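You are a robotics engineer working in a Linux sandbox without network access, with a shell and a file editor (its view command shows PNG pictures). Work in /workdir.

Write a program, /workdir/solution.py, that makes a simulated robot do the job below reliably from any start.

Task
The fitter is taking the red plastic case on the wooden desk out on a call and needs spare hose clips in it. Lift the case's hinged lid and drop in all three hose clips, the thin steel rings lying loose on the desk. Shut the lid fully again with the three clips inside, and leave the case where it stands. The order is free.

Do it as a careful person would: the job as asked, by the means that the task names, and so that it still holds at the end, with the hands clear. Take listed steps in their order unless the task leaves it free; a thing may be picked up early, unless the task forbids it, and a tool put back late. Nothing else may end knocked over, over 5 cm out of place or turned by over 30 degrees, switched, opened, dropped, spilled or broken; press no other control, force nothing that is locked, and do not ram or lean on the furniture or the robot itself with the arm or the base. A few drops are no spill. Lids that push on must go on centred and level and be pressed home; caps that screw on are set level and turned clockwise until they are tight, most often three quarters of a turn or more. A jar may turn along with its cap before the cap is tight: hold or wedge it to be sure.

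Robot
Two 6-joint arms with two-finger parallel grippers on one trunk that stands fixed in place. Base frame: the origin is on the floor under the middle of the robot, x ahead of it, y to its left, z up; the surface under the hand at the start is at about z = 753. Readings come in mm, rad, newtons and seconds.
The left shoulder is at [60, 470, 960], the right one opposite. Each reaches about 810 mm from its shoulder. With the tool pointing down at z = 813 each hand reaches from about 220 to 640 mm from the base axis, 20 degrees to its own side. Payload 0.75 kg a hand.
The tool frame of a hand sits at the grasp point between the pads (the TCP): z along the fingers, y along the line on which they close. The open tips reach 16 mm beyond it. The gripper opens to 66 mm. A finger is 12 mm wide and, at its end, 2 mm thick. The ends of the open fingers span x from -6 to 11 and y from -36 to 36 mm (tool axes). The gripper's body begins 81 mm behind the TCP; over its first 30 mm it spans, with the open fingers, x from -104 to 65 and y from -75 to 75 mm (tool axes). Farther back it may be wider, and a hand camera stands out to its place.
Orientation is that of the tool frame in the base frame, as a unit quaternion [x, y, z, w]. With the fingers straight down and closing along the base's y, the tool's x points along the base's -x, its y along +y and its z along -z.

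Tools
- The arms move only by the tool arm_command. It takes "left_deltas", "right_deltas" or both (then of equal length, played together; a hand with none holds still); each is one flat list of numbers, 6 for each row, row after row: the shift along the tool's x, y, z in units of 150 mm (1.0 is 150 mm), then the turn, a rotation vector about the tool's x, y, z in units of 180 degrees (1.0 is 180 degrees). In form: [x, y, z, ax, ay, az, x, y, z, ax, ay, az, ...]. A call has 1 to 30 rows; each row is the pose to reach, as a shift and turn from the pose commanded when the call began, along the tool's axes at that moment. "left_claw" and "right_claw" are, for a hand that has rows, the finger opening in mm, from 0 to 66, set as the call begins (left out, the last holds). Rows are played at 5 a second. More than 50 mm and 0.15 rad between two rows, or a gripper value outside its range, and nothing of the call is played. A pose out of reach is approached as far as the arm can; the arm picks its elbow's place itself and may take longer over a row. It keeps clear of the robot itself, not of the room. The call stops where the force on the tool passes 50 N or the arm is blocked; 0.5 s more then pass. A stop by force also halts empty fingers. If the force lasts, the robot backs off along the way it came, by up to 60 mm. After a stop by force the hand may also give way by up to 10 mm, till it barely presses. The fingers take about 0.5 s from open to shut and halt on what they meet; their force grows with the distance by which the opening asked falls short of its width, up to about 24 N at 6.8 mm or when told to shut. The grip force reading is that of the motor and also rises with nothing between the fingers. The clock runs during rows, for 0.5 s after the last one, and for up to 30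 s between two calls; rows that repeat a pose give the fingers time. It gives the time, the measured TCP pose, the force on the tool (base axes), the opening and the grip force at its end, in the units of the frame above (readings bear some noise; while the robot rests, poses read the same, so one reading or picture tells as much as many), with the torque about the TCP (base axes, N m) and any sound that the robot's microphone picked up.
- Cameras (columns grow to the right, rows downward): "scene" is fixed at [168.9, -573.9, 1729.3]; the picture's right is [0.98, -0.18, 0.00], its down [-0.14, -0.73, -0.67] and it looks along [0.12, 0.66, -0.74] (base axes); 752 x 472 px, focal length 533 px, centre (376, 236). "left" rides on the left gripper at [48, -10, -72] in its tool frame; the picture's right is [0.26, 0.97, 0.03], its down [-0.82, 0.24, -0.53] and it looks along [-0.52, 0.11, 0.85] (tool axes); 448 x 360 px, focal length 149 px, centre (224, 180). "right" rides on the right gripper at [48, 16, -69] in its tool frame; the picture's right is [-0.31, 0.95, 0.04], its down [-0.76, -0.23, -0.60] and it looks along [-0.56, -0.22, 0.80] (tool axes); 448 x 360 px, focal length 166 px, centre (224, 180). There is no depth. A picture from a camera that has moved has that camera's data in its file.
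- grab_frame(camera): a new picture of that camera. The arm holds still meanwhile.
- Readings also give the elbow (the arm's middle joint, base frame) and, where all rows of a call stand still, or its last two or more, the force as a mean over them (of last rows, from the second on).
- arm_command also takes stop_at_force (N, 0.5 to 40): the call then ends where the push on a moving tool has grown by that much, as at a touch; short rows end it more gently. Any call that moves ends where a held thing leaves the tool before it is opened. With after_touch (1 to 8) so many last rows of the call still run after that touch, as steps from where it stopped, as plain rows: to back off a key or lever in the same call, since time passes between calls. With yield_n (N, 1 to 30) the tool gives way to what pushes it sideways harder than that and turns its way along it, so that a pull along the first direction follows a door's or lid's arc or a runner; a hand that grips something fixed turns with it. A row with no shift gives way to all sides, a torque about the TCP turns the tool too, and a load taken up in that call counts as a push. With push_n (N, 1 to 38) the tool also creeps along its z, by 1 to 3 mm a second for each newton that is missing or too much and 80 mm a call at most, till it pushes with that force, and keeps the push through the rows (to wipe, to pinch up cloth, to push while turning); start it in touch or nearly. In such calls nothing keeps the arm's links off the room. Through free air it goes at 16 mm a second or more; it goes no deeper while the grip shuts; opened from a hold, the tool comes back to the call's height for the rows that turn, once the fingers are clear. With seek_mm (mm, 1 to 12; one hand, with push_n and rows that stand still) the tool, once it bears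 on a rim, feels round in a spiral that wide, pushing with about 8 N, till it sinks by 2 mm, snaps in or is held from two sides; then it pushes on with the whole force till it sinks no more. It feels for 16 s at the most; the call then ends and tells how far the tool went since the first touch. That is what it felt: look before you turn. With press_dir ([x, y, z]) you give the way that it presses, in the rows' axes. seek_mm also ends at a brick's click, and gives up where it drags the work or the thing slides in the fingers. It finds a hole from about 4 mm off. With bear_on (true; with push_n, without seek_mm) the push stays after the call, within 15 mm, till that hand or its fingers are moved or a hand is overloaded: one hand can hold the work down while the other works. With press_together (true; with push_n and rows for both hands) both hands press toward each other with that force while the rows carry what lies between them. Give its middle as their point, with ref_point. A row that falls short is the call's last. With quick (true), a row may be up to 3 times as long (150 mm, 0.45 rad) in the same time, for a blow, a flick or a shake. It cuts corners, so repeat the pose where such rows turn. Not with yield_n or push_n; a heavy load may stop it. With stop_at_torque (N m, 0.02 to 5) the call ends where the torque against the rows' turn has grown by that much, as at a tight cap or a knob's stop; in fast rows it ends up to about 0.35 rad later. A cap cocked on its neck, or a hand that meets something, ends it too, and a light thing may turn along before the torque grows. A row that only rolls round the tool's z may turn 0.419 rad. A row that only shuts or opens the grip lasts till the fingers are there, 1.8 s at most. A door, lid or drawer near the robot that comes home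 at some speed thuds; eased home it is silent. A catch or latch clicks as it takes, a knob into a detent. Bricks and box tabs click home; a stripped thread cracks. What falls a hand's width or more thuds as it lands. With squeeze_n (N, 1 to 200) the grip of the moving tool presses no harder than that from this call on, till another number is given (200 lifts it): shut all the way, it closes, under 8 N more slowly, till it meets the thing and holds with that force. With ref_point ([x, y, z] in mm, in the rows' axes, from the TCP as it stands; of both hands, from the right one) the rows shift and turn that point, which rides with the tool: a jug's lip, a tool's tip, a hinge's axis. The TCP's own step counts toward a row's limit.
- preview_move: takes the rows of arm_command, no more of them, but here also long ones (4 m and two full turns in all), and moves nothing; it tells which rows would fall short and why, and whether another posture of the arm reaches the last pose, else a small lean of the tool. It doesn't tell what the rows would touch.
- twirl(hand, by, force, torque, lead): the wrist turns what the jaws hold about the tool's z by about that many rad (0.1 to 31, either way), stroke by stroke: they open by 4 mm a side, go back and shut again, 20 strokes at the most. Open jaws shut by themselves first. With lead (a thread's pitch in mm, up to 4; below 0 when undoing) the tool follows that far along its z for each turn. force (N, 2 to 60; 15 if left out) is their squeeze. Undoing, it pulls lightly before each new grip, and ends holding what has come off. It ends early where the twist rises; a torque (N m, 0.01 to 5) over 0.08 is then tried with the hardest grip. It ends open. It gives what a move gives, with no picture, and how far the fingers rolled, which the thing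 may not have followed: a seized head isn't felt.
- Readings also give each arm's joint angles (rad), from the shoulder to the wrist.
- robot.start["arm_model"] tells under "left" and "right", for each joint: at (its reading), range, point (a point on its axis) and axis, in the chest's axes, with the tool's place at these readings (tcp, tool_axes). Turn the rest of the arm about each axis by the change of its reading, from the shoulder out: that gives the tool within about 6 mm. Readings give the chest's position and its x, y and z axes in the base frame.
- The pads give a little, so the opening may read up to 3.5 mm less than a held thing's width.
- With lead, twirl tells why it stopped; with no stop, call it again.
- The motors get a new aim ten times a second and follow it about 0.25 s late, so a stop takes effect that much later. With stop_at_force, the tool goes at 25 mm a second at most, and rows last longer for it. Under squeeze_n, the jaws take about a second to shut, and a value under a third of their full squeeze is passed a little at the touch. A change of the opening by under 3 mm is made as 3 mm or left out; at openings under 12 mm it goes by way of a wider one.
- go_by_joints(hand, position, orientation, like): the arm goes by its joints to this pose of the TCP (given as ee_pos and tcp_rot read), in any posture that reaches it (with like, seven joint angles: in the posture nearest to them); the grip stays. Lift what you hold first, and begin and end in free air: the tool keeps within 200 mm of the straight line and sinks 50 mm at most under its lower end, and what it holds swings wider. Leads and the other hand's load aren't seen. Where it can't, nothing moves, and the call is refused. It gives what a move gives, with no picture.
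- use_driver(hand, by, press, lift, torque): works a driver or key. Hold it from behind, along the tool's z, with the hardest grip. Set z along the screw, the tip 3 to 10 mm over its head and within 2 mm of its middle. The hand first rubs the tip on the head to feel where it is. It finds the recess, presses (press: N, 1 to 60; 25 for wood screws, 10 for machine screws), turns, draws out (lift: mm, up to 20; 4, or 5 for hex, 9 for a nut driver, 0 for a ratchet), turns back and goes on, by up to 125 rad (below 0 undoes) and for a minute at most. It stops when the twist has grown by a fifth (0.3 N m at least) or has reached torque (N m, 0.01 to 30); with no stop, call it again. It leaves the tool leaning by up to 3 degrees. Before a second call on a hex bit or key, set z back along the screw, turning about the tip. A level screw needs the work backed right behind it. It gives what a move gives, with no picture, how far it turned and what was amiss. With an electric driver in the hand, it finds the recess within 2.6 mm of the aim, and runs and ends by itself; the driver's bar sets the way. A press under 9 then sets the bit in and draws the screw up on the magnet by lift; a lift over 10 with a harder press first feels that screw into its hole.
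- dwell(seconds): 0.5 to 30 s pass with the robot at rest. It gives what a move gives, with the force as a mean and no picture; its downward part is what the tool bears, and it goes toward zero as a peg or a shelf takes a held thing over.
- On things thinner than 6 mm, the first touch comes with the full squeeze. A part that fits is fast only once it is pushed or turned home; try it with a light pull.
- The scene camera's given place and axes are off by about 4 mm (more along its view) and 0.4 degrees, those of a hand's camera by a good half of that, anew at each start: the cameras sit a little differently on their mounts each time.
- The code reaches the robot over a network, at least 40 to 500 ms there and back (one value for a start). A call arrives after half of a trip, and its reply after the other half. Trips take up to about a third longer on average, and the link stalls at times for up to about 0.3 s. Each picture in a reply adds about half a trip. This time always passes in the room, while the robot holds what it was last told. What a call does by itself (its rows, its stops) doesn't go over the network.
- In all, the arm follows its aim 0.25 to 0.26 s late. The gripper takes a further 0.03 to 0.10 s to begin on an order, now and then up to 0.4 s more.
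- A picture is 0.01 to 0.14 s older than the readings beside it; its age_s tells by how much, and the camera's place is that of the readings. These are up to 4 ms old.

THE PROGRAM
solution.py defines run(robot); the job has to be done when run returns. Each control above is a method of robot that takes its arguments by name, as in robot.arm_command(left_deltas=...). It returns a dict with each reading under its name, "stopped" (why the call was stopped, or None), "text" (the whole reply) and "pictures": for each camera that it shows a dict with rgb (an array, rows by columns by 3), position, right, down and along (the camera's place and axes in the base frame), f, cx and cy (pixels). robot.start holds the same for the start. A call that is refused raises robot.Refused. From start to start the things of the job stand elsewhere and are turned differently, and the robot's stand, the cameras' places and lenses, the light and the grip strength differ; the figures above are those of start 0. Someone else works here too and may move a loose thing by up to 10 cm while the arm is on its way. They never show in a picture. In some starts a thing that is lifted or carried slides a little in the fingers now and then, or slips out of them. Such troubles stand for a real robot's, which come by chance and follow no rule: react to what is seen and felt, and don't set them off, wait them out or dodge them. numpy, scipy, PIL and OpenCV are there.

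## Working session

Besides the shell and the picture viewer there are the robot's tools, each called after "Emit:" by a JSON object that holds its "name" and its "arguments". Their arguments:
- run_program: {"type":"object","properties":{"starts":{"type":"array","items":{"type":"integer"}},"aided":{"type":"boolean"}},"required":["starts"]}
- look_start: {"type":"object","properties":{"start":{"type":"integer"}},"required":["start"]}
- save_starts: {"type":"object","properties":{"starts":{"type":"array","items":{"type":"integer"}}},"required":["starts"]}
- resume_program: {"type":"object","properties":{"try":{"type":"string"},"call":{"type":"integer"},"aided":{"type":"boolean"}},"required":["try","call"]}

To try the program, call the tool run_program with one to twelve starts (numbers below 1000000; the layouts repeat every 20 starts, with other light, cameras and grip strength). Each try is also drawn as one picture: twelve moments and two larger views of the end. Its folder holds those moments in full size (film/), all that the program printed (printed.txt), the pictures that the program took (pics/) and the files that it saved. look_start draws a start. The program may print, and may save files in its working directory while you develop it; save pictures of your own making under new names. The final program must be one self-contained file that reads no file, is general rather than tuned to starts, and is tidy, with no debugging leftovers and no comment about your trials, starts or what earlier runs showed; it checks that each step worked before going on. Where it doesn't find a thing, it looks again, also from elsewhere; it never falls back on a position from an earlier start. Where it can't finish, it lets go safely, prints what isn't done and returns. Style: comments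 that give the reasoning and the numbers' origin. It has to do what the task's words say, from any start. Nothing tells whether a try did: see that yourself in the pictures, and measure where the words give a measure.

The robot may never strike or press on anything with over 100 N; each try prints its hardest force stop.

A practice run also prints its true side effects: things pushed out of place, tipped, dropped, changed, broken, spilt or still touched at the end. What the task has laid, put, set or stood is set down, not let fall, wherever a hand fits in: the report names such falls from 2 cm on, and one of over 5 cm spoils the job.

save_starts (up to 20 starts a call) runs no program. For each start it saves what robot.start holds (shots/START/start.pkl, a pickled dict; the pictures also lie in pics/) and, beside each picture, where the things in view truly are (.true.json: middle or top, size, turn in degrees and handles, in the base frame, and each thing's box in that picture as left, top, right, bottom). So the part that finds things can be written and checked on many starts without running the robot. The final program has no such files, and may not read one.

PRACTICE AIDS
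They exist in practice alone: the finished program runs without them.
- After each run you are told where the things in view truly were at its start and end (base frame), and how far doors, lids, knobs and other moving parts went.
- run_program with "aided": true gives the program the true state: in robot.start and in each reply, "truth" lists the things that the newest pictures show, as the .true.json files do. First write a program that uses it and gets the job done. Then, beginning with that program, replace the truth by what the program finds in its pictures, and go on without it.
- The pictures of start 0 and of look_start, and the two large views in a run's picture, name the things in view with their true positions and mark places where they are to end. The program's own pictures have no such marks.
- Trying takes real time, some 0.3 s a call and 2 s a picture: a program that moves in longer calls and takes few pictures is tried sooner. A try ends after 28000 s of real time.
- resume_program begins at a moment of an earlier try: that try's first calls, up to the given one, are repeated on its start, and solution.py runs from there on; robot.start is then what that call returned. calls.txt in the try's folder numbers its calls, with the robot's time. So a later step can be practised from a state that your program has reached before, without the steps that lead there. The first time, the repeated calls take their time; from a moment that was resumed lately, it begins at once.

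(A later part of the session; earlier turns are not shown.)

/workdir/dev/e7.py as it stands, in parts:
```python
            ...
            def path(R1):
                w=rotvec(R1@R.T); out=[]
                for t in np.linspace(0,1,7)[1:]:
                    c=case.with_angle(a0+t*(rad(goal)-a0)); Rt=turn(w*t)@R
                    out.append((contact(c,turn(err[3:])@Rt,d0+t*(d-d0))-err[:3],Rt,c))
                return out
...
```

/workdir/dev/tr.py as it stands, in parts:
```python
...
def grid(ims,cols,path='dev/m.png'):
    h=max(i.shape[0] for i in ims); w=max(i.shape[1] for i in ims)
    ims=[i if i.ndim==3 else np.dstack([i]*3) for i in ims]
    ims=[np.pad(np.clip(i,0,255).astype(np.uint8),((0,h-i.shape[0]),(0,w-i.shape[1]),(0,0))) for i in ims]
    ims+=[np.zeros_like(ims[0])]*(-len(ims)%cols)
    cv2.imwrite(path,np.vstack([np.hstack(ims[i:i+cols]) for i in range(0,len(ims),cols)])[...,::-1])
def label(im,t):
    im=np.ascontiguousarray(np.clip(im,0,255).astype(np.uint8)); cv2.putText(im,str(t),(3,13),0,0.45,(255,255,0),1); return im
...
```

Emit:
{"name": "run_program", "arguments": {"starts": [410,411,412,413,414,415,416,417,418,419]}}

```text
start 410: the program ran to its end; ended at 204 s after 123 calls; force stops 0; side effects: none; picture: runs/041_start410/film.png
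truly, at the start (base frame, mm): tool case lid middle [511.0, 36.0, 850.0], turned to 9.3 degrees (shut 0.0, open 60.0); hose clip middle [431.0, -133.0, 755.0], turned -142.0 degrees; hose clip middle [471.0, 399.0, 755.0], turned -175.0 degrees; hose clip middle [550.0, -305.0, 755.0], turned 171.0 degrees
truly, at the end (base frame, mm): tool case lid middle [512.0, 34.0, 823.0], turned to 0.0 degrees (shut 0.0, open 60.0); hose clip middle [453.0, 55.0, 765.0], turned 113.0 degrees
truly, parts that move: tool case lid turns from 0 (shut) to 60 (open) degrees: 9.3 at the start, 0 to 53.7 on the way, 0 at the end; middle pedestal top drawer slides from 0 (shut) to 400 (open) mm: 0 at the start, 0 to 0 on the way, 0 at the end; far pedestal top drawer slides from 0 (shut) to 400 (open) mm: 20 at the start, 20 to 20 on the way, 20 at the end; far pedestal middle drawer slides from 0 (shut) to 400 (open) mm: 27.9 at the start, 27.9 to 27.9 on the way, 27.9 at the end
The clips are in the case and its lid is shut.

start 411: the program ran to its end; ended at 280 s after 160 calls; force stops 0; side effects: none; picture: runs/041_start411/film.png
truly, at the start (base frame, mm): tool case lid middle [507.0, 9.0, 826.0], turned to -0.0 degrees (shut 0.0, open 60.0); hose clip middle [369.0, -218.0, 759.0], turned 95.0 degrees; hose clip middle [583.0, 338.0, 759.0], turned -25.0 degrees; hose clip middle [405.0, -281.0, 759.0], turned -171.0 degrees
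truly, at the end (base frame, mm): tool case lid middle [511.0, 0.0, 826.0], turned to 0.0 degrees (shut 0.0, open 60.0); hose clip middle [461.0, 19.0, 764.0], turned -93.0 degrees
truly, parts that move: tool case lid turns from 0 (shut) to 60 (open) degrees: -0 at the start, -0 to 53.4 on the way, 0 at the end
The clips are in the case and its lid is shut.

start 412: the program ran to its end; ended at 258 s after 140 calls; force stops 0; side effects: none; picture: runs/041_start412/film.png
truly, at the start (base frame, mm): tool case lid middle [510.0, 36.0, 843.0], turned to 7.3 degrees (shut 0.0, open 60.0); hose clip middle [359.0, -161.0, 756.0], turned -8.0 degrees; hose clip middle [396.0, 242.0, 756.0], turned 22.0 degrees; hose clip middle [445.0, -167.0, 756.0], turned -44.0 degrees
truly, at the end (base frame, mm): tool case lid middle [512.0, 40.0, 823.0], turned to -0.0 degrees (shut 0.0, open 60.0); hose clip middle [472.0, 83.0, 761.0], turned 102.0 degrees
truly, parts that move: tool case lid turns from 0 (shut) to 60 (open) degrees: 7.3 at the start, -0 to 51.9 on the way, -0 at the end
a clip is no longer where it was seen; looking again
The clips are in the case and its lid is shut.

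start 413: the program ran to its end; ended at 275 s after 164 calls; force stops 0; side effects: none; picture: runs/041_start413/film.png
truly, at the start (base frame, mm): tool case lid middle [494.0, 125.0, 821.0], turned to -0.0 degrees (shut 0.0, open 60.0); hose clip middle [462.0, -239.0, 756.0], turned -71.0 degrees; hose clip middle [426.0, 437.0, 756.0], turned 74.0 degrees; hose clip middle [462.0, -136.0, 756.0], turned 177.0 degrees
truly, at the end (base frame, mm): tool case lid middle [495.0, 125.0, 821.0], turned to 0.0 degrees (shut 0.0, open 60.0); hose clip middle [449.0, 150.0, 761.0], turned -14.0 degrees
truly, parts that move: tool case lid turns from 0 (shut) to 60 (open) degrees: -0 at the start, -0 to 54 on the way, 0 at the end; far pedestal top drawer slides from 0 (shut) to 400 (open) mm: 20 at the start, 20 to 20 on the way, 20 at the end
The clips are in the case and its lid is shut.

start 414: the program ran to its end; ended at 324 s after 169 calls; force stops 0; side effects: none; picture: runs/041_start414/film.png
truly, at the start (base frame, mm): tool case lid middle [490.0, -12.0, 826.0], turned to -0.0 degrees (shut 0.0, open 60.0); hose clip middle [294.0, -339.0, 753.0], turned -88.0 degrees; hose clip middle [417.0, 299.0, 753.0], turned -12.0 degrees; hose clip middle [455.0, -204.0, 753.0], turned -61.0 degrees
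truly, at the end (base frame, mm): tool case lid middle [494.0, -5.0, 826.0], turned to -0.0 degrees (shut 0.0, open 60.0); hose clip middle [423.0, -63.0, 758.0], turned 4.0 degrees
truly, parts that move: tool case lid turns from 0 (shut) to 60 (open) degrees: -0 at the start, -0 to 52.1 on the way, -0 at the end; middle pedestal top drawer slides from 0 (shut) to 400 (open) mm: 60.7 at the start, 60.7 to 60.7 on the way, 60.7 at the end
The clips are in the case and its lid is shut.

start 415: the program ran to its end; ended at 227 s after 129 calls; force stops 0; side effects: none; picture: runs/041_start415/film.png
truly, at the start (base frame, mm): tool case lid middle [502.0, 69.0, 843.0], turned to 5.5 degrees (shut 0.0, open 60.0); hose clip middle [445.0, -244.0, 758.0], turned 152.0 degrees; hose clip middle [312.0, 347.0, 758.0], turned 82.0 degrees; hose clip middle [541.0, -327.0, 758.0], turned -92.0 degrees
truly, at the end (base frame, mm): tool case lid middle [503.0, 67.0, 827.0], turned to -0.0 degrees (shut 0.0, open 60.0); hose clip middle [455.0, 92.0, 763.0], turned 19.0 degrees; supplier card middle [580.0, 517.0, 754.0], turned 49.0 degrees; far pedestal top drawer middle [410.0, 554.0, 581.0], slid to 20.0 (shut 0.0, open 400.0)
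truly, parts that move: tool case lid turns from 0 (shut) to 60 (open) degrees: 5.5 at the start, -0 to 54.9 on the way, -0 at the end; far pedestal top drawer slides from 0 (shut) to 400 (open) mm: 20 at the start, 20 to 20 on the way, 20 at the end; middle pedestal top drawer slides from 0 (shut) to 400 (open) mm: 46.2 at the start, 46.2 to 46.2 on the way, 46.2 at the end
The clips are in the case and its lid is shut.

start 416: the program ran to its end; ended at 312 s after 174 calls; force stops 0; side effects: none; picture: runs/041_start416/film.png
truly, at the start (base frame, mm): tool case lid middle [621.0, -13.0, 850.0], turned to 4.7 degrees (shut 0.0, open 60.0); hose clip middle [532.0, -301.0, 764.0], turned 172.0 degrees; hose clip middle [576.0, 295.0, 764.0], turned -47.0 degrees; hose clip middle [612.0, -203.0, 764.0], turned -163.0 degrees
truly, at the end (base frame, mm): tool case lid middle [620.0, -12.0, 836.0], turned to 0.0 degrees (shut 0.0, open 60.0)
truly, parts that move: tool case lid turns from 0 (shut) to 60 (open) degrees: 4.7 at the start, 0 to 55.2 on the way, 0 at the end; middle pedestal top drawer slides from 0 (shut) to 400 (open) mm: 0 at the start, 0 to 0 on the way, 0 at the end
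The clips are in the case and its lid is shut.

start 417: the program ran to its end; ended at 267 s after 159 calls; force stops 0; side effects: none; picture: runs/041_start417/film.png
truly, at the start (base frame, mm): tool case lid middle [541.0, 61.0, 829.0], turned to -0.0 degrees (shut 0.0, open 60.0); hose clip middle [518.0, -267.0, 761.0], turned 124.0 degrees; hose clip middle [412.0, 309.0, 761.0], turned 50.0 degrees; hose clip middle [386.0, -192.0, 761.0], turned -20.0 degrees
truly, at the end (base frame, mm): tool case lid middle [542.0, 56.0, 829.0], turned to 0.0 degrees (shut 0.0, open 60.0); hose clip middle [499.0, 80.0, 766.0], turned -10.0 degrees
truly, parts that move: tool case lid turns from 0 (shut) to 60 (open) degrees: -0 at the start, -0 to 53 on the way, 0 at the end; far pedestal top drawer slides from 0 (shut) to 400 (open) mm: 20 at the start, 20 to 20 on the way, 20 at the end
The clips are in the case and its lid is shut.

start 418: the program ran to its end; ended at 232 s after 129 calls; force stops 0; side effects: none; picture: runs/041_start418/film.png
truly, at the start (base frame, mm): tool case lid middle [564.0, 8.0, 850.0], turned to 6.5 degrees (shut 0.0, open 60.0); hose clip middle [418.0, -176.0, 764.0], turned 71.0 degrees; hose clip middle [488.0, 333.0, 764.0], turned 20.0 degrees; hose clip middle [549.0, -355.0, 764.0], turned -113.0 degrees
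truly, at the end (base frame, mm): tool case lid middle [565.0, 4.0, 832.0], turned to -0.0 degrees (shut 0.0, open 60.0); hose clip middle [514.0, 28.0, 769.0], turned -56.0 degrees
truly, parts that move: tool case lid turns from 0 (shut) to 60 (open) degrees: 6.5 at the start, -0 to 54.7 on the way, -0 at the end; far pedestal top drawer slides from 0 (shut) to 400 (open) mm: 20 at the start, 20 to 20 on the way, 20 at the end
The clips are in the case and its lid is shut.

start 419: the program ran to its end; ended at 267 s after 123 calls; force stops 0; side effects: none; picture: runs/041_start419/film.png
truly, at the start (base frame, mm): tool case lid middle [547.0, 14.0, 841.0], turned to 6.2 degrees (shut 0.0, open 60.0); hose clip middle [330.0, -344.0, 756.0], turned 10.0 degrees; hose clip middle [428.0, 221.0, 756.0], turned -77.0 degrees; hose clip middle [436.0, -213.0, 756.0], turned -176.0 degrees
truly, at the end (base frame, mm): tool case lid middle [544.0, 14.0, 823.0], turned to -0.0 degrees (shut 0.0, open 60.0); hose clip middle [492.0, 39.0, 761.0], turned -126.0 degrees
truly, parts that move: tool case lid turns from 0 (shut) to 60 (open) degrees: 6.2 at the start, -0 to 54.6 on the way, -0 at the end; far pedestal top drawer slides from 0 (shut) to 400 (open) mm: 20 at the start, 20 to 20 on the way, 20 at the end; middle pedestal top drawer slides from 0 (shut) to 400 (open) mm: 76 at the start, 76 to 76 on the way, 76 at the end
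The clips are in the case and its lid is shut.
```

```bash
cd /workdir && cat dev/ver.py && python dev/ver.py 041
```

```text
# the picture taken to count the clips, and the last picture, of each try of a run
import sys,glob; sys.path.insert(0,'dev')
from tr import *
ims=[]
k=int(sys.argv[2]) if len(sys.argv)>2 else 7
for d in sorted(glob.glob(f'runs/{sys.argv[1]}_start*')):
    p=sorted(glob.glob(d+'/pics/*.png'))
    im=cv2.imread(p[-k])[:,:,::-1]
    if k>1: im=cv2.resize(im[0:200,100:340],None,fx=1.55,fy=1.55,interpolation=cv2.INTER_CUBIC)
    ims.append(label(im.copy(),d[5:]+' '+p[-k].split('/')[-1]))
grid(ims,5,'dev/m2.png')
```

View /workdir/dev/m2.png

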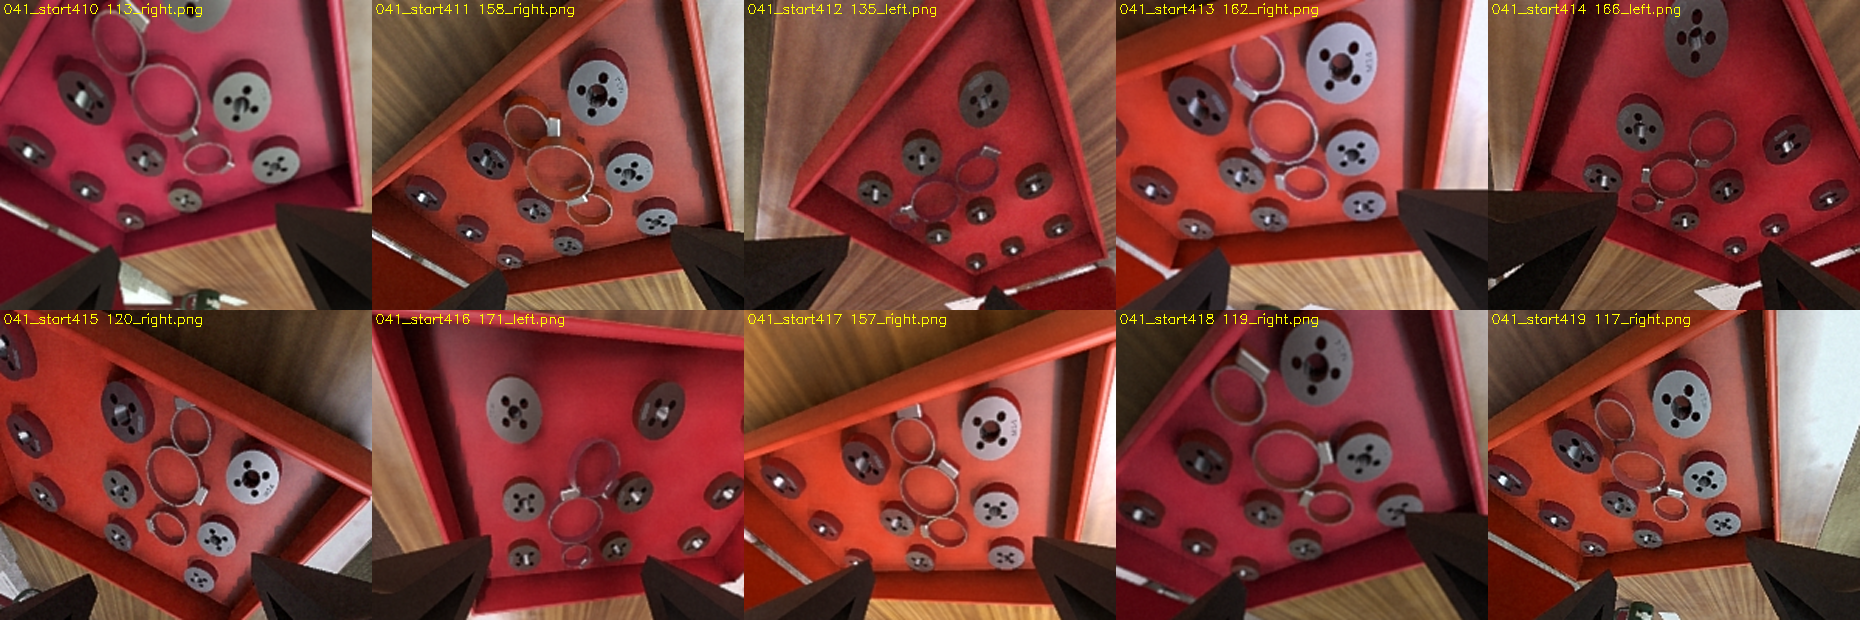

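```bash
cd /workdir && ls runs/041_start412/pics/*.png | tail -10 && python - <<'E'
import cv2,glob,numpy as np
p=sorted(glob.glob('runs/041_start412/pics/*.png'))
ims=[cv2.resize(cv2.imread(q)[0:220,100:340],None,fx=3.5,fy=3.5,interpolation=cv2.INTER_CUBIC) for q in p[-8:-6]]
cv2.imwrite('dev/m3.png',np.hstack(ims))
E
```

```text
runs/041_start412/pics/110_right.png
runs/041_start412/pics/112_right.png
runs/041_start412/pics/125_right.png
runs/041_start412/pics/135_left.png
runs/041_start412/pics/140_right.png
runs/041_start412/pics/142_right.png
runs/041_start412/pics/144_right.png
runs/041_start412/pics/149_right.png
runs/041_start412/pics/156_left.png
runs/041_start412/pics/166_left.png
```

View /workdir/dev/m3.png

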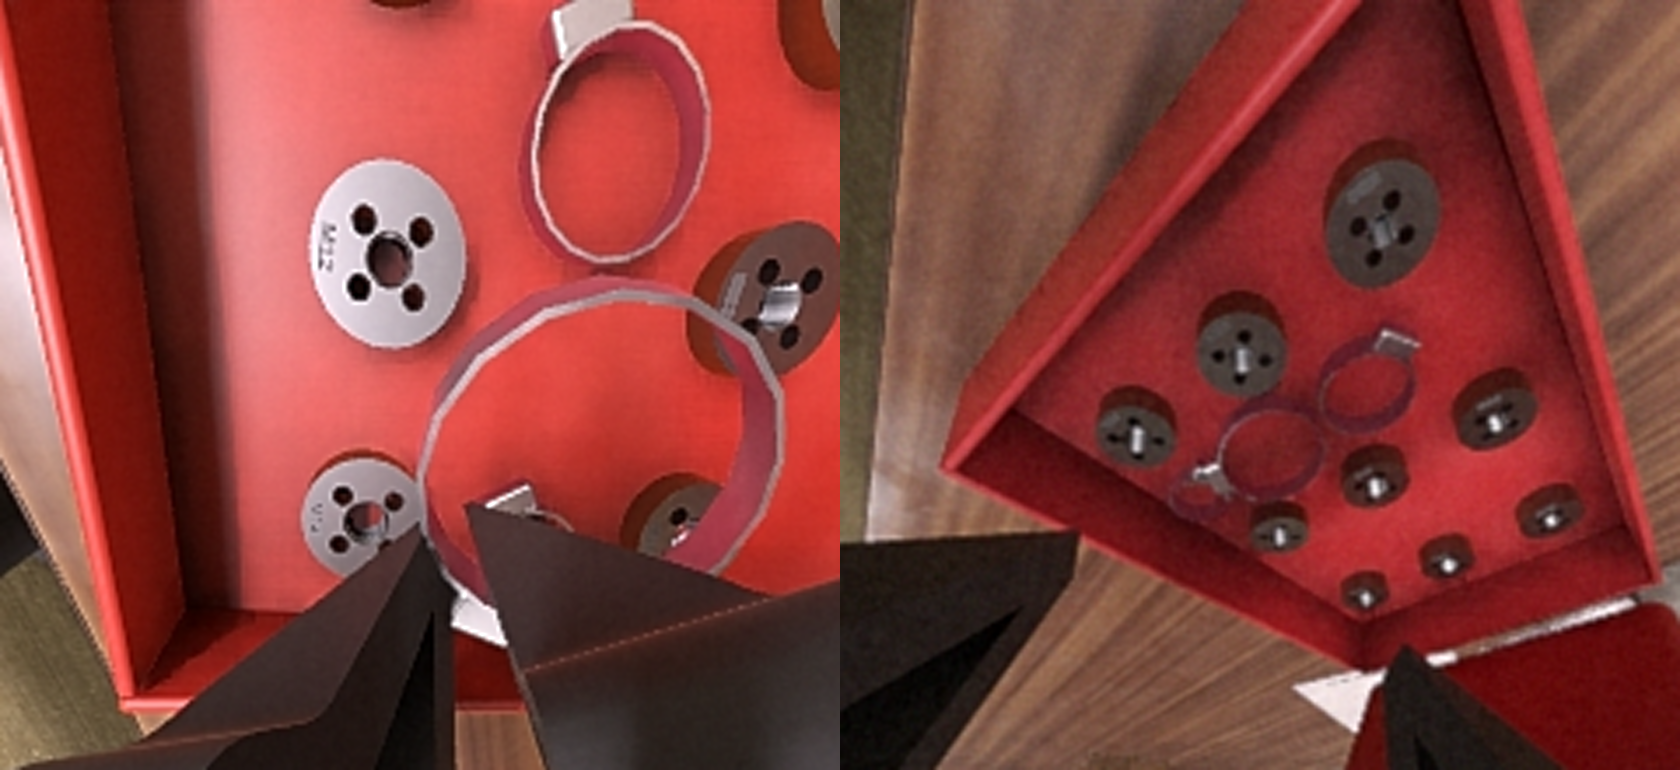

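Emit:
{"name": "run_program", "arguments": {"starts": [420,421,422,423,424,425,426,427,428,429]}}

```text
start 420: the program ran to its end; ended at 247 s after 132 calls; force stops 0; side effects: none; picture: runs/042_start420/film.png
truly, at the start (base frame, mm): tool case lid middle [507.0, 86.0, 850.0], turned to 5.9 degrees (shut 0.0, open 60.0); hose clip middle [343.0, -202.0, 758.0], turned 27.0 degrees; hose clip middle [545.0, 357.0, 758.0], turned -6.0 degrees; hose clip middle [392.0, -144.0, 758.0], turned -22.0 degrees
truly, at the end (base frame, mm): tool case lid middle [504.0, 85.0, 832.0], turned to -0.0 degrees (shut 0.0, open 60.0); hose clip middle [456.0, 1.0, 764.0], turned 155.0 degrees; hose clip middle [446.0, 101.0, 764.0], turned -55.0 degrees
truly, parts that move: tool case lid turns from 0 (shut) to 60 (open) degrees: 5.9 at the start, -0 to 53.7 on the way, -0 at the end; middle pedestal top drawer slides from 0 (shut) to 400 (open) mm: 0 at the start, 0 to 0 on the way, 0 at the end
The clips are in the case and its lid is shut.

start 421: the program ran to its end; ended at 269 s after 161 calls; force stops 0; side effects: none; picture: runs/042_start421/film.png
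truly, at the start (base frame, mm): tool case lid middle [557.0, -49.0, 827.0], turned to -0.0 degrees (shut 0.0, open 60.0); hose clip middle [356.0, -373.0, 752.0], turned -177.0 degrees; hose clip middle [426.0, 232.0, 752.0], turned -13.0 degrees; hose clip middle [519.0, -263.0, 752.0], turned -112.0 degrees
truly, at the end (base frame, mm): tool case lid middle [564.0, -39.0, 827.0], turned to -0.0 degrees (shut 0.0, open 60.0); red tool case top [565.0, -39.0, 752.0], turned -96.0 degrees; hose clip middle [509.0, -5.0, 758.0], turned -138.0 degrees; hose clip middle [499.0, -62.0, 758.0], turned 159.0 degrees
truly, parts that move: tool case lid turns from 0 (shut) to 60 (open) degrees: -0 at the start, -0 to 52 on the way, -0 at the end; middle pedestal top drawer slides from 0 (shut) to 400 (open) mm: 0 at the start, 0 to 0 on the way, 0 at the end; far pedestal top drawer slides from 0 (shut) to 400 (open) mm: 20 at the start, 20 to 20 on the way, 20 at the end
The clips are in the case and its lid is shut.

start 422: the program ran to its end; ended at 286 s after 169 calls; force stops 0; side effects: none; picture: runs/042_start422/film.png
truly, at the start (base frame, mm): tool case lid middle [490.0, -46.0, 824.0], turned to -0.0 degrees (shut 0.0, open 60.0); hose clip middle [302.0, -221.0, 750.0], turned 46.0 degrees; hose clip middle [519.0, 290.0, 750.0], turned 109.0 degrees; hose clip middle [346.0, -393.0, 750.0], turned 71.0 degrees
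truly, at the end (base frame, mm): tool case lid middle [491.0, -41.0, 824.0], turned to -0.0 degrees (shut 0.0, open 60.0)
truly, parts that move: tool case lid turns from 0 (shut) to 60 (open) degrees: -0 at the start, -0 to 53.6 on the way, -0 at the end
a clip is no longer where it was seen; looking again
The clips are in the case and its lid is shut.

start 423: the program ran to its end; ended at 224 s after 133 calls; force stops 0; side effects: none; picture: runs/042_start423/film.png
truly, at the start (base frame, mm): tool case lid middle [502.0, 48.0, 854.0], turned to 8.4 degrees (shut 0.0, open 60.0); hose clip middle [445.0, -268.0, 762.0], turned -126.0 degrees; hose clip middle [541.0, 296.0, 762.0], turned -157.0 degrees; hose clip middle [603.0, -181.0, 762.0], turned -22.0 degrees
truly, at the end (base frame, mm): tool case lid middle [502.0, 46.0, 830.0], turned to 0.0 degrees (shut 0.0, open 60.0); hose clip middle [453.0, 71.0, 766.0], turned 126.0 degrees
truly, parts that move: tool case lid turns from 0 (shut) to 60 (open) degrees: 8.4 at the start, 0 to 54.8 on the way, 0 at the end; far pedestal top drawer slides from 0 (shut) to 400 (open) mm: 20 at the start, 20 to 20 on the way, 20 at the end; middle pedestal top drawer slides from 0 (shut) to 400 (open) mm: 0 at the start, 0 to 0 on the way, 0 at the end
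The clips are in the case and its lid is shut.

start 424: the program ran to its end; ended at 271 s after 158 calls; force stops 0; side effects: none; picture: runs/042_start424/film.png
truly, at the start (base frame, mm): tool case lid middle [534.0, 82.0, 844.0], turned to 10.6 degrees (shut 0.0, open 60.0); hose clip middle [416.0, -200.0, 748.0], turned 49.0 degrees; red tool case top [528.0, 82.0, 748.0], turned -86.0 degrees; hose clip middle [490.0, 330.0, 748.0], turned 114.0 degrees; hose clip middle [568.0, -126.0, 748.0], turned -105.0 degrees
truly, at the end (base frame, mm): tool case lid middle [528.0, 82.0, 815.0], turned to -0.0 degrees (shut 0.0, open 60.0); hose clip middle [480.0, 117.0, 753.0], turned 26.0 degrees; small mug middle [663.0, 464.0, 785.0], turned -62.0 degrees
truly, parts that move: tool case lid turns from 0 (shut) to 60 (open) degrees: 10.6 at the start, -0 to 51.3 on the way, -0 at the end; far pedestal top drawer slides from 0 (shut) to 400 (open) mm: 20 at the start, 20 to 20 on the way, 20 at the end; middle pedestal top drawer slides from 0 (shut) to 400 (open) mm: 0 at the start, 0 to 0 on the way, 0 at the end
The clips are in the case and its lid is shut.

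start 425: the program ran to its end; ended at 269 s after 163 calls; force stops 0; side effects: none; picture: runs/042_start425/film.png
truly, at the start (base frame, mm): tool case lid middle [550.0, 103.0, 819.0], turned to -0.0 degrees (shut 0.0, open 60.0); hose clip middle [385.0, -115.0, 746.0], turned 148.0 degrees; hose clip middle [374.0, 427.0, 746.0], turned 162.0 degrees; hose clip middle [639.0, -259.0, 746.0], turned -57.0 degrees
truly, at the end (base frame, mm): tool case lid middle [557.0, 97.0, 819.0], turned to -0.0 degrees (shut 0.0, open 60.0); hose clip middle [497.0, 121.0, 751.0], turned 123.0 degrees
truly, parts that move: tool case lid turns from 0 (shut) to 60 (open) degrees: -0 at the start, -0 to 53 on the way, -0 at the end; far pedestal top drawer slides from 0 (shut) to 400 (open) mm: 20 at the start, 20 to 20 on the way, 20 at the end
The clips are in the case and its lid is shut.

start 426: the program ran to its end; ended at 309 s after 156 calls; force stops 0; side effects: none; picture: runs/042_start426/film.png
truly, at the start (base frame, mm): tool case lid middle [466.0, 40.0, 829.0], turned to -0.0 degrees (shut 0.0, open 60.0); hose clip middle [383.0, -311.0, 755.0], turned 157.0 degrees; hose clip middle [320.0, 237.0, 755.0], turned 25.0 degrees; hose clip middle [517.0, -170.0, 755.0], turned 106.0 degrees
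truly, at the end (base frame, mm): tool case lid middle [469.0, 38.0, 829.0], turned to -0.0 degrees (shut 0.0, open 60.0); hose clip middle [415.0, -45.0, 760.0], turned -55.0 degrees; hose clip middle [418.0, 61.0, 760.0], turned -3.0 degrees
truly, parts that move: tool case lid turns from 0 (shut) to 60 (open) degrees: -0 at the start, -0 to 54.3 on the way, -0 at the end; far pedestal top drawer slides from 0 (shut) to 400 (open) mm: 20 at the start, 20 to 20 on the way, 20 at the end; middle pedestal top drawer slides from 0 (shut) to 400 (open) mm: 0 at the start, 0 to 0 on the way, 0 at the end
The clips are in the case and its lid is shut.

start 427: the program ran to its end; ended at 303 s after 167 calls; force stops 0; side effects: none; picture: runs/042_start427/film.png
truly, at the start (base frame, mm): tool case lid middle [494.0, 46.0, 831.0], turned to -0.0 degrees (shut 0.0, open 60.0); hose clip middle [417.0, -229.0, 756.0], turned 68.0 degrees; hose clip middle [496.0, 212.0, 756.0], turned 104.0 degrees; hose clip middle [495.0, -169.0, 756.0], turned -32.0 degrees
truly, at the end (base frame, mm): tool case lid middle [495.0, 43.0, 831.0], turned to -0.0 degrees (shut 0.0, open 60.0); hose clip middle [439.0, 69.0, 761.0], turned 175.0 degrees; small mug middle [676.0, 437.0, 793.0], turned 1.0 degrees; threading die middle [378.0, 108.0, 762.0], turned -92.0 degrees
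truly, parts that move: tool case lid turns from 0 (shut) to 60 (open) degrees: -0 at the start, -0 to 53.4 on the way, -0 at the end; far pedestal top drawer slides from 0 (shut) to 400 (open) mm: 20 at the start, 20 to 20 on the way, 20 at the end
The clips are in the case and its lid is shut.

start 428: the program ran to its end; ended at 289 s after 158 calls; force stops 0; side effects: none; picture: runs/042_start428/film.png
truly, at the start (base frame, mm): tool case lid middle [497.0, 40.0, 823.0], turned to -0.0 degrees (shut 0.0, open 60.0); hose clip middle [420.0, -189.0, 757.0], turned 125.0 degrees; hose clip middle [528.0, 189.0, 757.0], turned -84.0 degrees; hose clip middle [479.0, -320.0, 757.0], turned -121.0 degrees
truly, at the end (base frame, mm): tool case lid middle [499.0, 43.0, 823.0], turned to 0.0 degrees (shut 0.0, open 60.0); hose clip middle [434.0, -22.0, 761.0], turned -127.0 degrees; hose clip middle [457.0, 77.0, 762.0], turned -17.0 degrees
truly, parts that move: tool case lid turns from 0 (shut) to 60 (open) degrees: -0 at the start, -0 to 54.2 on the way, 0 at the end; far pedestal top drawer slides from 0 (shut) to 400 (open) mm: 20 at the start, 20 to 20 on the way, 20 at the end
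The clips are in the case and its lid is shut.

start 429: the program ran to its end; ended at 285 s after 166 calls; force stops 0; side effects: none; picture: runs/042_start429/film.png
truly, at the start (base frame, mm): tool case lid middle [526.0, 107.0, 823.0], turned to -0.0 degrees (shut 0.0, open 60.0); hose clip middle [479.0, -280.0, 750.0], turned 174.0 degrees; hose clip middle [431.0, 450.0, 750.0], turned -16.0 degrees; hose clip middle [541.0, -271.0, 750.0], turned -133.0 degrees
truly, at the end (base frame, mm): tool case lid middle [527.0, 101.0, 823.0], turned to -0.0 degrees (shut 0.0, open 60.0); hose clip middle [470.0, 116.0, 755.0], turned -83.0 degrees; supplier card middle [609.0, 538.0, 745.0], turned -5.0 degrees; threading die middle [409.0, 150.0, 757.0], turned -86.0 degrees; small mug middle [692.0, 450.0, 788.0], turned 15.0 degrees; threading die middle [519.0, 169.0, 757.0], turned -85.0 degrees
truly, parts that move: tool case lid turns from 0 (shut) to 60 (open) degrees: -0 at the start, -0 to 53.5 on the way, -0 at the end; far pedestal top drawer slides from 0 (shut) to 400 (open) mm: 20 at the start, 20 to 20 on the way, 20 at the end; middle pedestal top drawer slides from 0 (shut) to 400 (open) mm: 42 at the start, 42 to 42 on the way, 42 at the end
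The clips are in the case and its lid is shut.
```

```bash
cd /workdir && python dev/ver.py 042; cat runs/04[12]_start*/printed.txt | sort | uniq -c; grep -il "thud" runs/04[12]_start*/calls.txt | head; head -c 600 runs/042_start421/calls.txt
```

```text
     20 The clips are in the case and its lid is shut.
      2 a clip is no longer where it was seen; looking again
1 0.1 s grab_frame
2 0.9 s go_by_joints
3 0.9 s grab_frame
4 1.8 s go_by_joints
5 1.9 s grab_frame
6 5.4 s go_by_joints
7 7.0 s arm_command
8 7.1 s grab_frame
9 10.9 s go_by_joints
10 12.7 s arm_command
11 12.7 s grab_frame
12 14.8 s arm_command
13 14.8 s grab_frame
14 16.3 s arm_command
15 16.4 s grab_frame
16 19.3 s arm_command
17 20.9 s arm_command
18 21.8 s arm_command
19 22.8 s arm_command
20 23.8 s arm_command
21 24.8 s arm_command
22 24.9 s grab_frame
23 27.9 s arm_command
24 27.9 s grab_frame
25 29.4 s arm_command
26 29.5 s grab_frame
27 35.7 s arm_command
28 35.8 s grab_frame
29 37.9 
```

View /workdir/dev/m2.png

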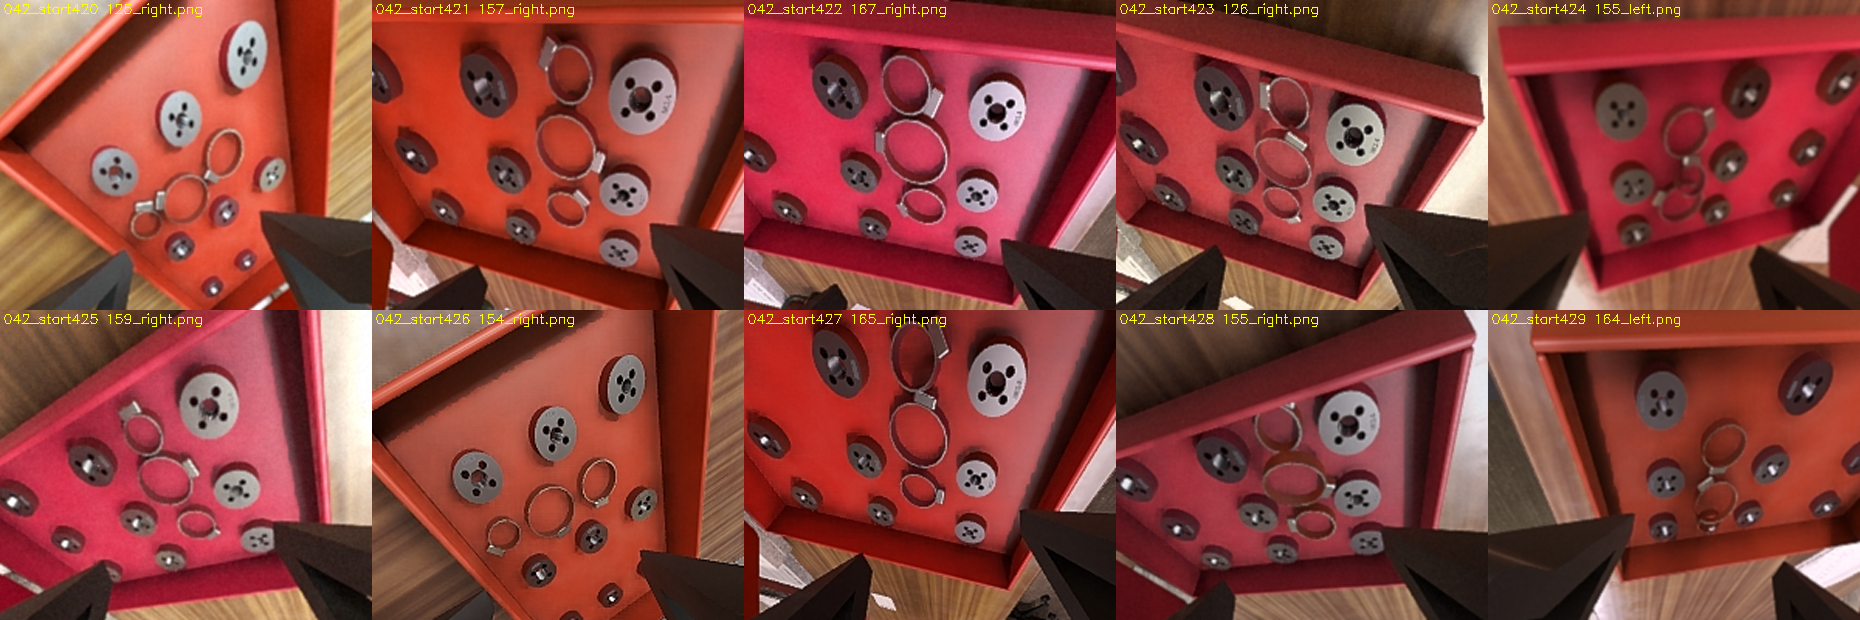

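View /workdir/runs/042_start421/film.png

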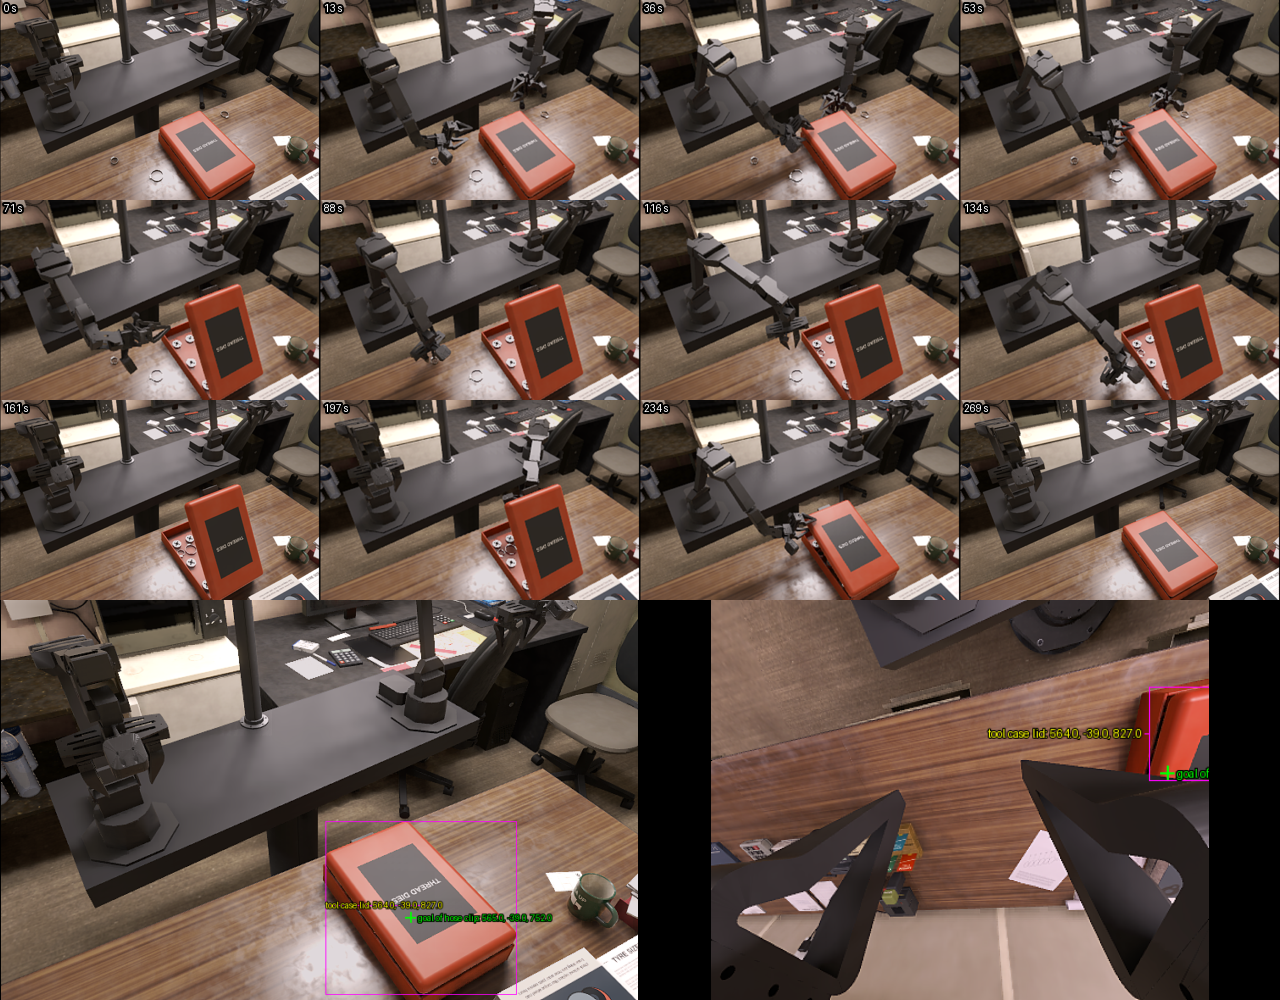

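```bash
cd /workdir && python - <<'E'
import cv2,glob,numpy as np,sys
sys.path.insert(0,'dev')
from tr import *
ims=[]
for s in (424,429):
    p=sorted(glob.glob(f'runs/042_start{s}/pics/*.png'))
    for q in p[-9:-6]:
        im=cv2.imread(q)[:,:,::-1]
        ims.append(label(cv2.resize(im[0:200,100:340],None,fx=2.4,fy=2.4,interpolation=cv2.INTER_CUBIC).copy(),f'{s} '+q.split('/')[-1]))
grid(ims,3,'dev/m3.png')
E
ls runs/041_start412/pics/*.png | xargs -n1 basename | tr '\n' ' '; echo; ls runs/042_start422/pics/*.png | xargs -n1 basename | tr '\n' ' '
```

```text
000_left.png 000_right.png 000_scene.png 001_right.png 003_left.png 005_scene.png 009_right.png 011_right.png 014_right.png 020_right.png 024_scene.png 027_left.png 030_left.png 032_left.png 049_left.png 058_scene.png 061_left.png 066_scene.png 067_scene.png 069_right.png 074_right.png 077_right.png 079_right.png 092_right.png 101_scene.png 103_right.png 108_right.png 110_right.png 112_right.png 125_right.png 135_left.png 140_right.png 142_right.png 144_right.png 149_right.png 156_left.png 166_left.png 
000_left.png 000_right.png 000_scene.png 001_right.png 003_left.png 005_scene.png 009_right.png 013_left.png 015_left.png 017_left.png 026_right.png 028_right.png 030_right.png 034_right.png 036_right.png 039_right.png 041_right.png 044_right.png 056_right.png 060_scene.png 063_left.png 066_left.png 068_left.png 081_left.png 090_scene.png 093_left.png 098_scene.png 099_scene.png 101_right.png 106_right.png 108_right.png 110_right.png 123_right.png 132_scene.png 134_right.png 138_right.png 141_right.png 143_right.png 158_right.png 167_right.png 172_right.png 174_right.png 176_right.png 181_right.png 188_right.png 199_right.png 
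```

View /workdir/dev/m3.png

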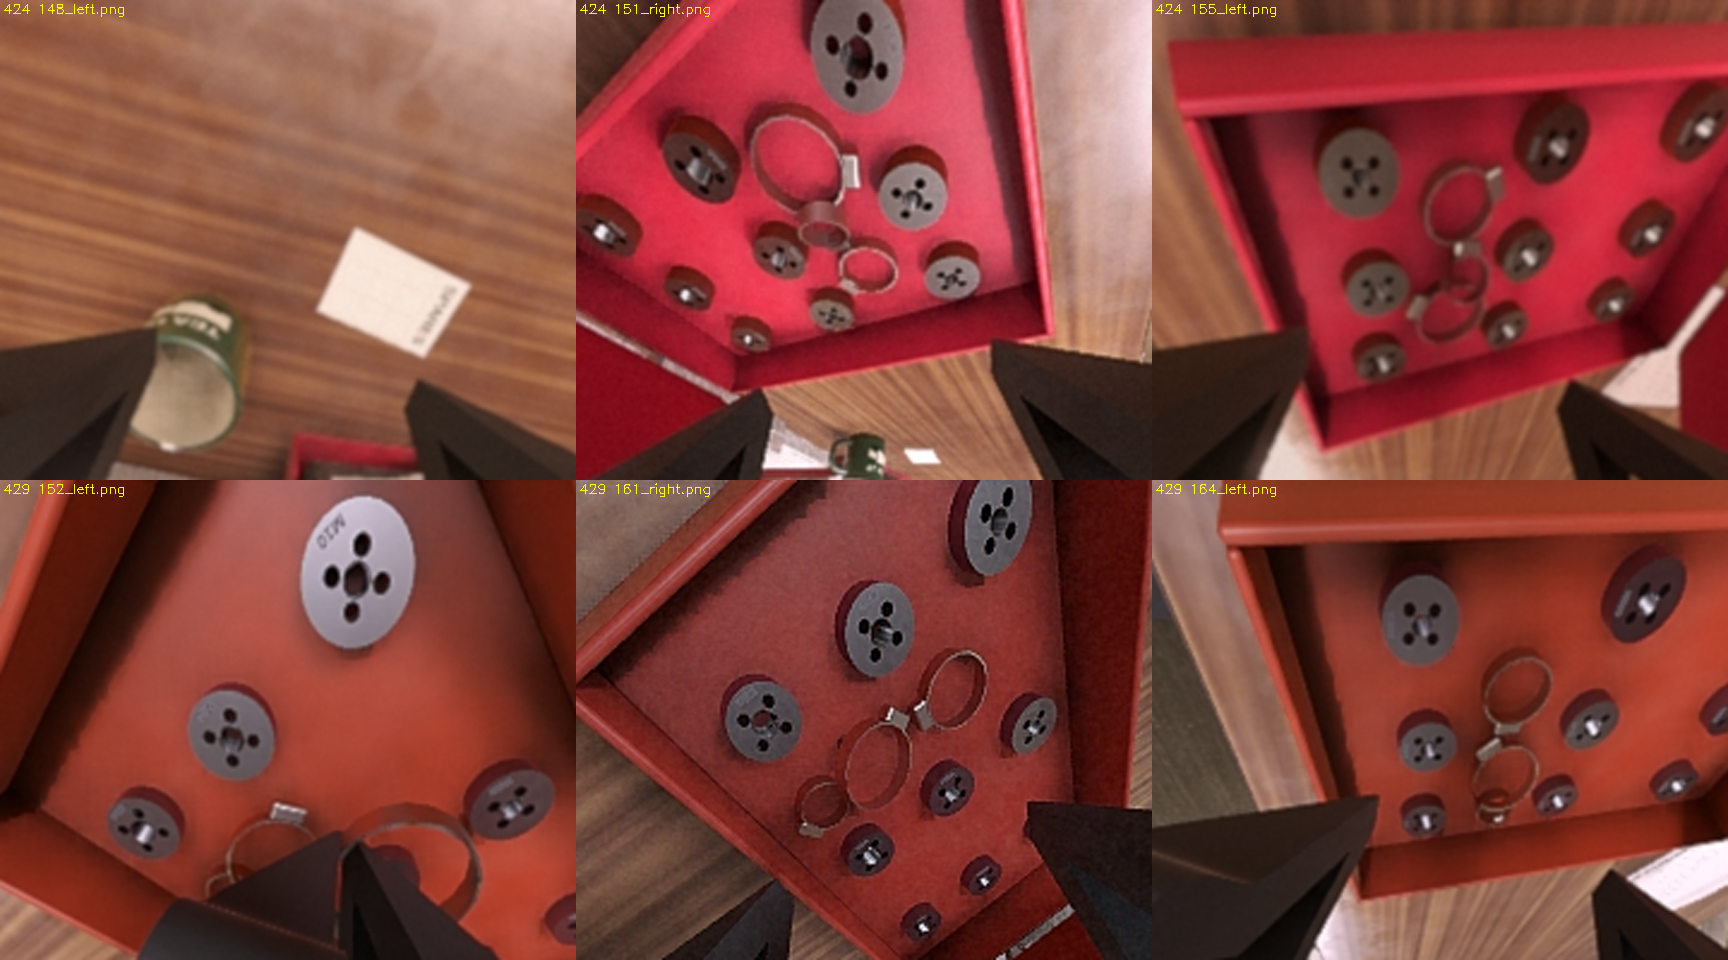

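```bash
cd /workdir && python - <<'E'
import cv2,glob,numpy as np,sys
sys.path.insert(0,'dev')
from tr import *
ims=[]
for d,fs in (('041_start412',('058_scene','061_left','067_scene')),('042_start422',('090_scene','093_left','099_scene'))):
    for f in fs:
        im=cv2.imread(f'runs/{d}/pics/{f}.png')[:,:,::-1]
        ims.append(label(cv2.resize(im,(640,420),interpolation=cv2.INTER_CUBIC).copy(),d+' '+f))
grid(ims,3,'dev/m3.png')
E
cmp solution.py <(cat src/*.py) && echo same; grep -nE "truth|open\(|imwrite|pickle|\.save|start [0-9]" solution.py; sed -n 1,30p solution.py; cp solution.py dev/final_v2.py
```

```text
same
"""Put the three hose clips into the red case and shut its lid.

1. The scene camera finds the case by fitting a model of it to the edges of the red plastic.
2. One hand lifts the lid's tab, while the other one holds the base down if the catch is stiff.
   The second hand then swings the lid up to about 55 degrees, where its hinge holds it.
3. Each clip is pinched by its wall, carried low, and let go just over the case's floor.
4. The clips inside are counted, and the lid is lowered, pressed home and checked from close by.

The hands truly lie some mm and degrees from where they are read, which is more than this work
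allows.  So before each contact the hand's own camera measures where the hand is against the thing.
A step that fails raises GiveUp; the hands then back off, and it is tried again from a fresh look.

Lengths are in mm and angles in rad.  A pose is a pair (p, R): the TCP and the tool's axes.
"""
import contextlib
import copy
import itertools

import cv2
import numpy as np
from scipy.ndimage import map_coordinates
from scipy.optimize import least_squares, minimize
from scipy.spatial.transform import Rotation

UP = np.array([0.0, 0.0, 1.0])
DESK = 750.0    # the desk's height to within a centimetre; the pictures tell the rest
rad = np.radians


class GiveUp(Exception):
```

View /workdir/dev/m3.png

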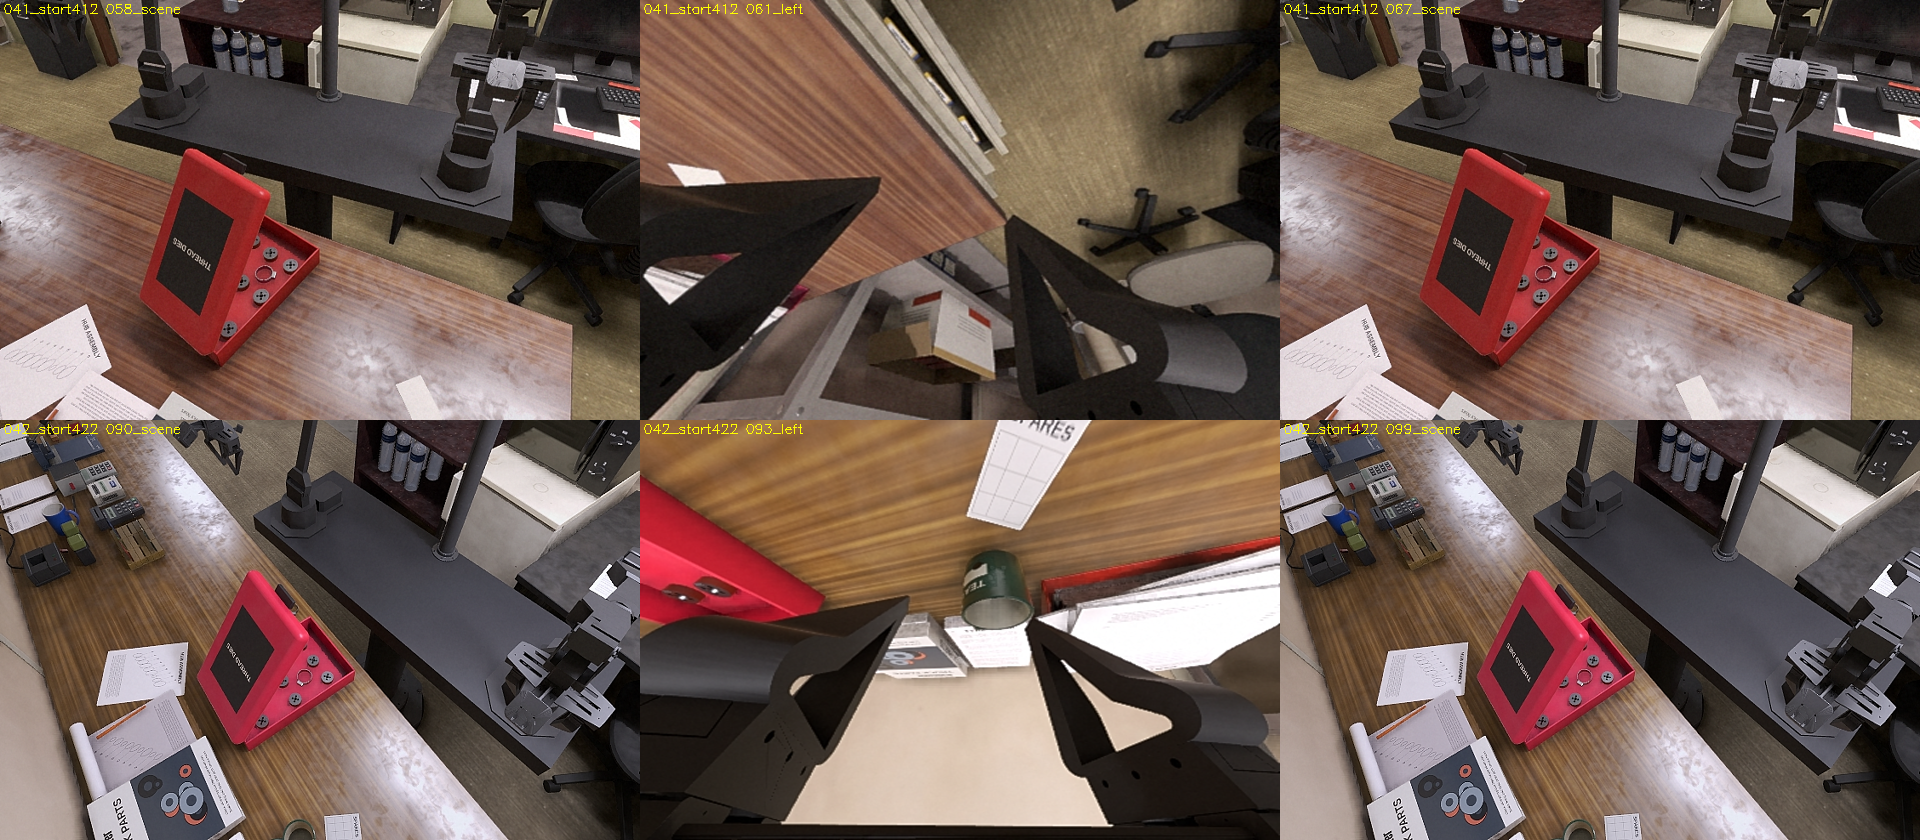

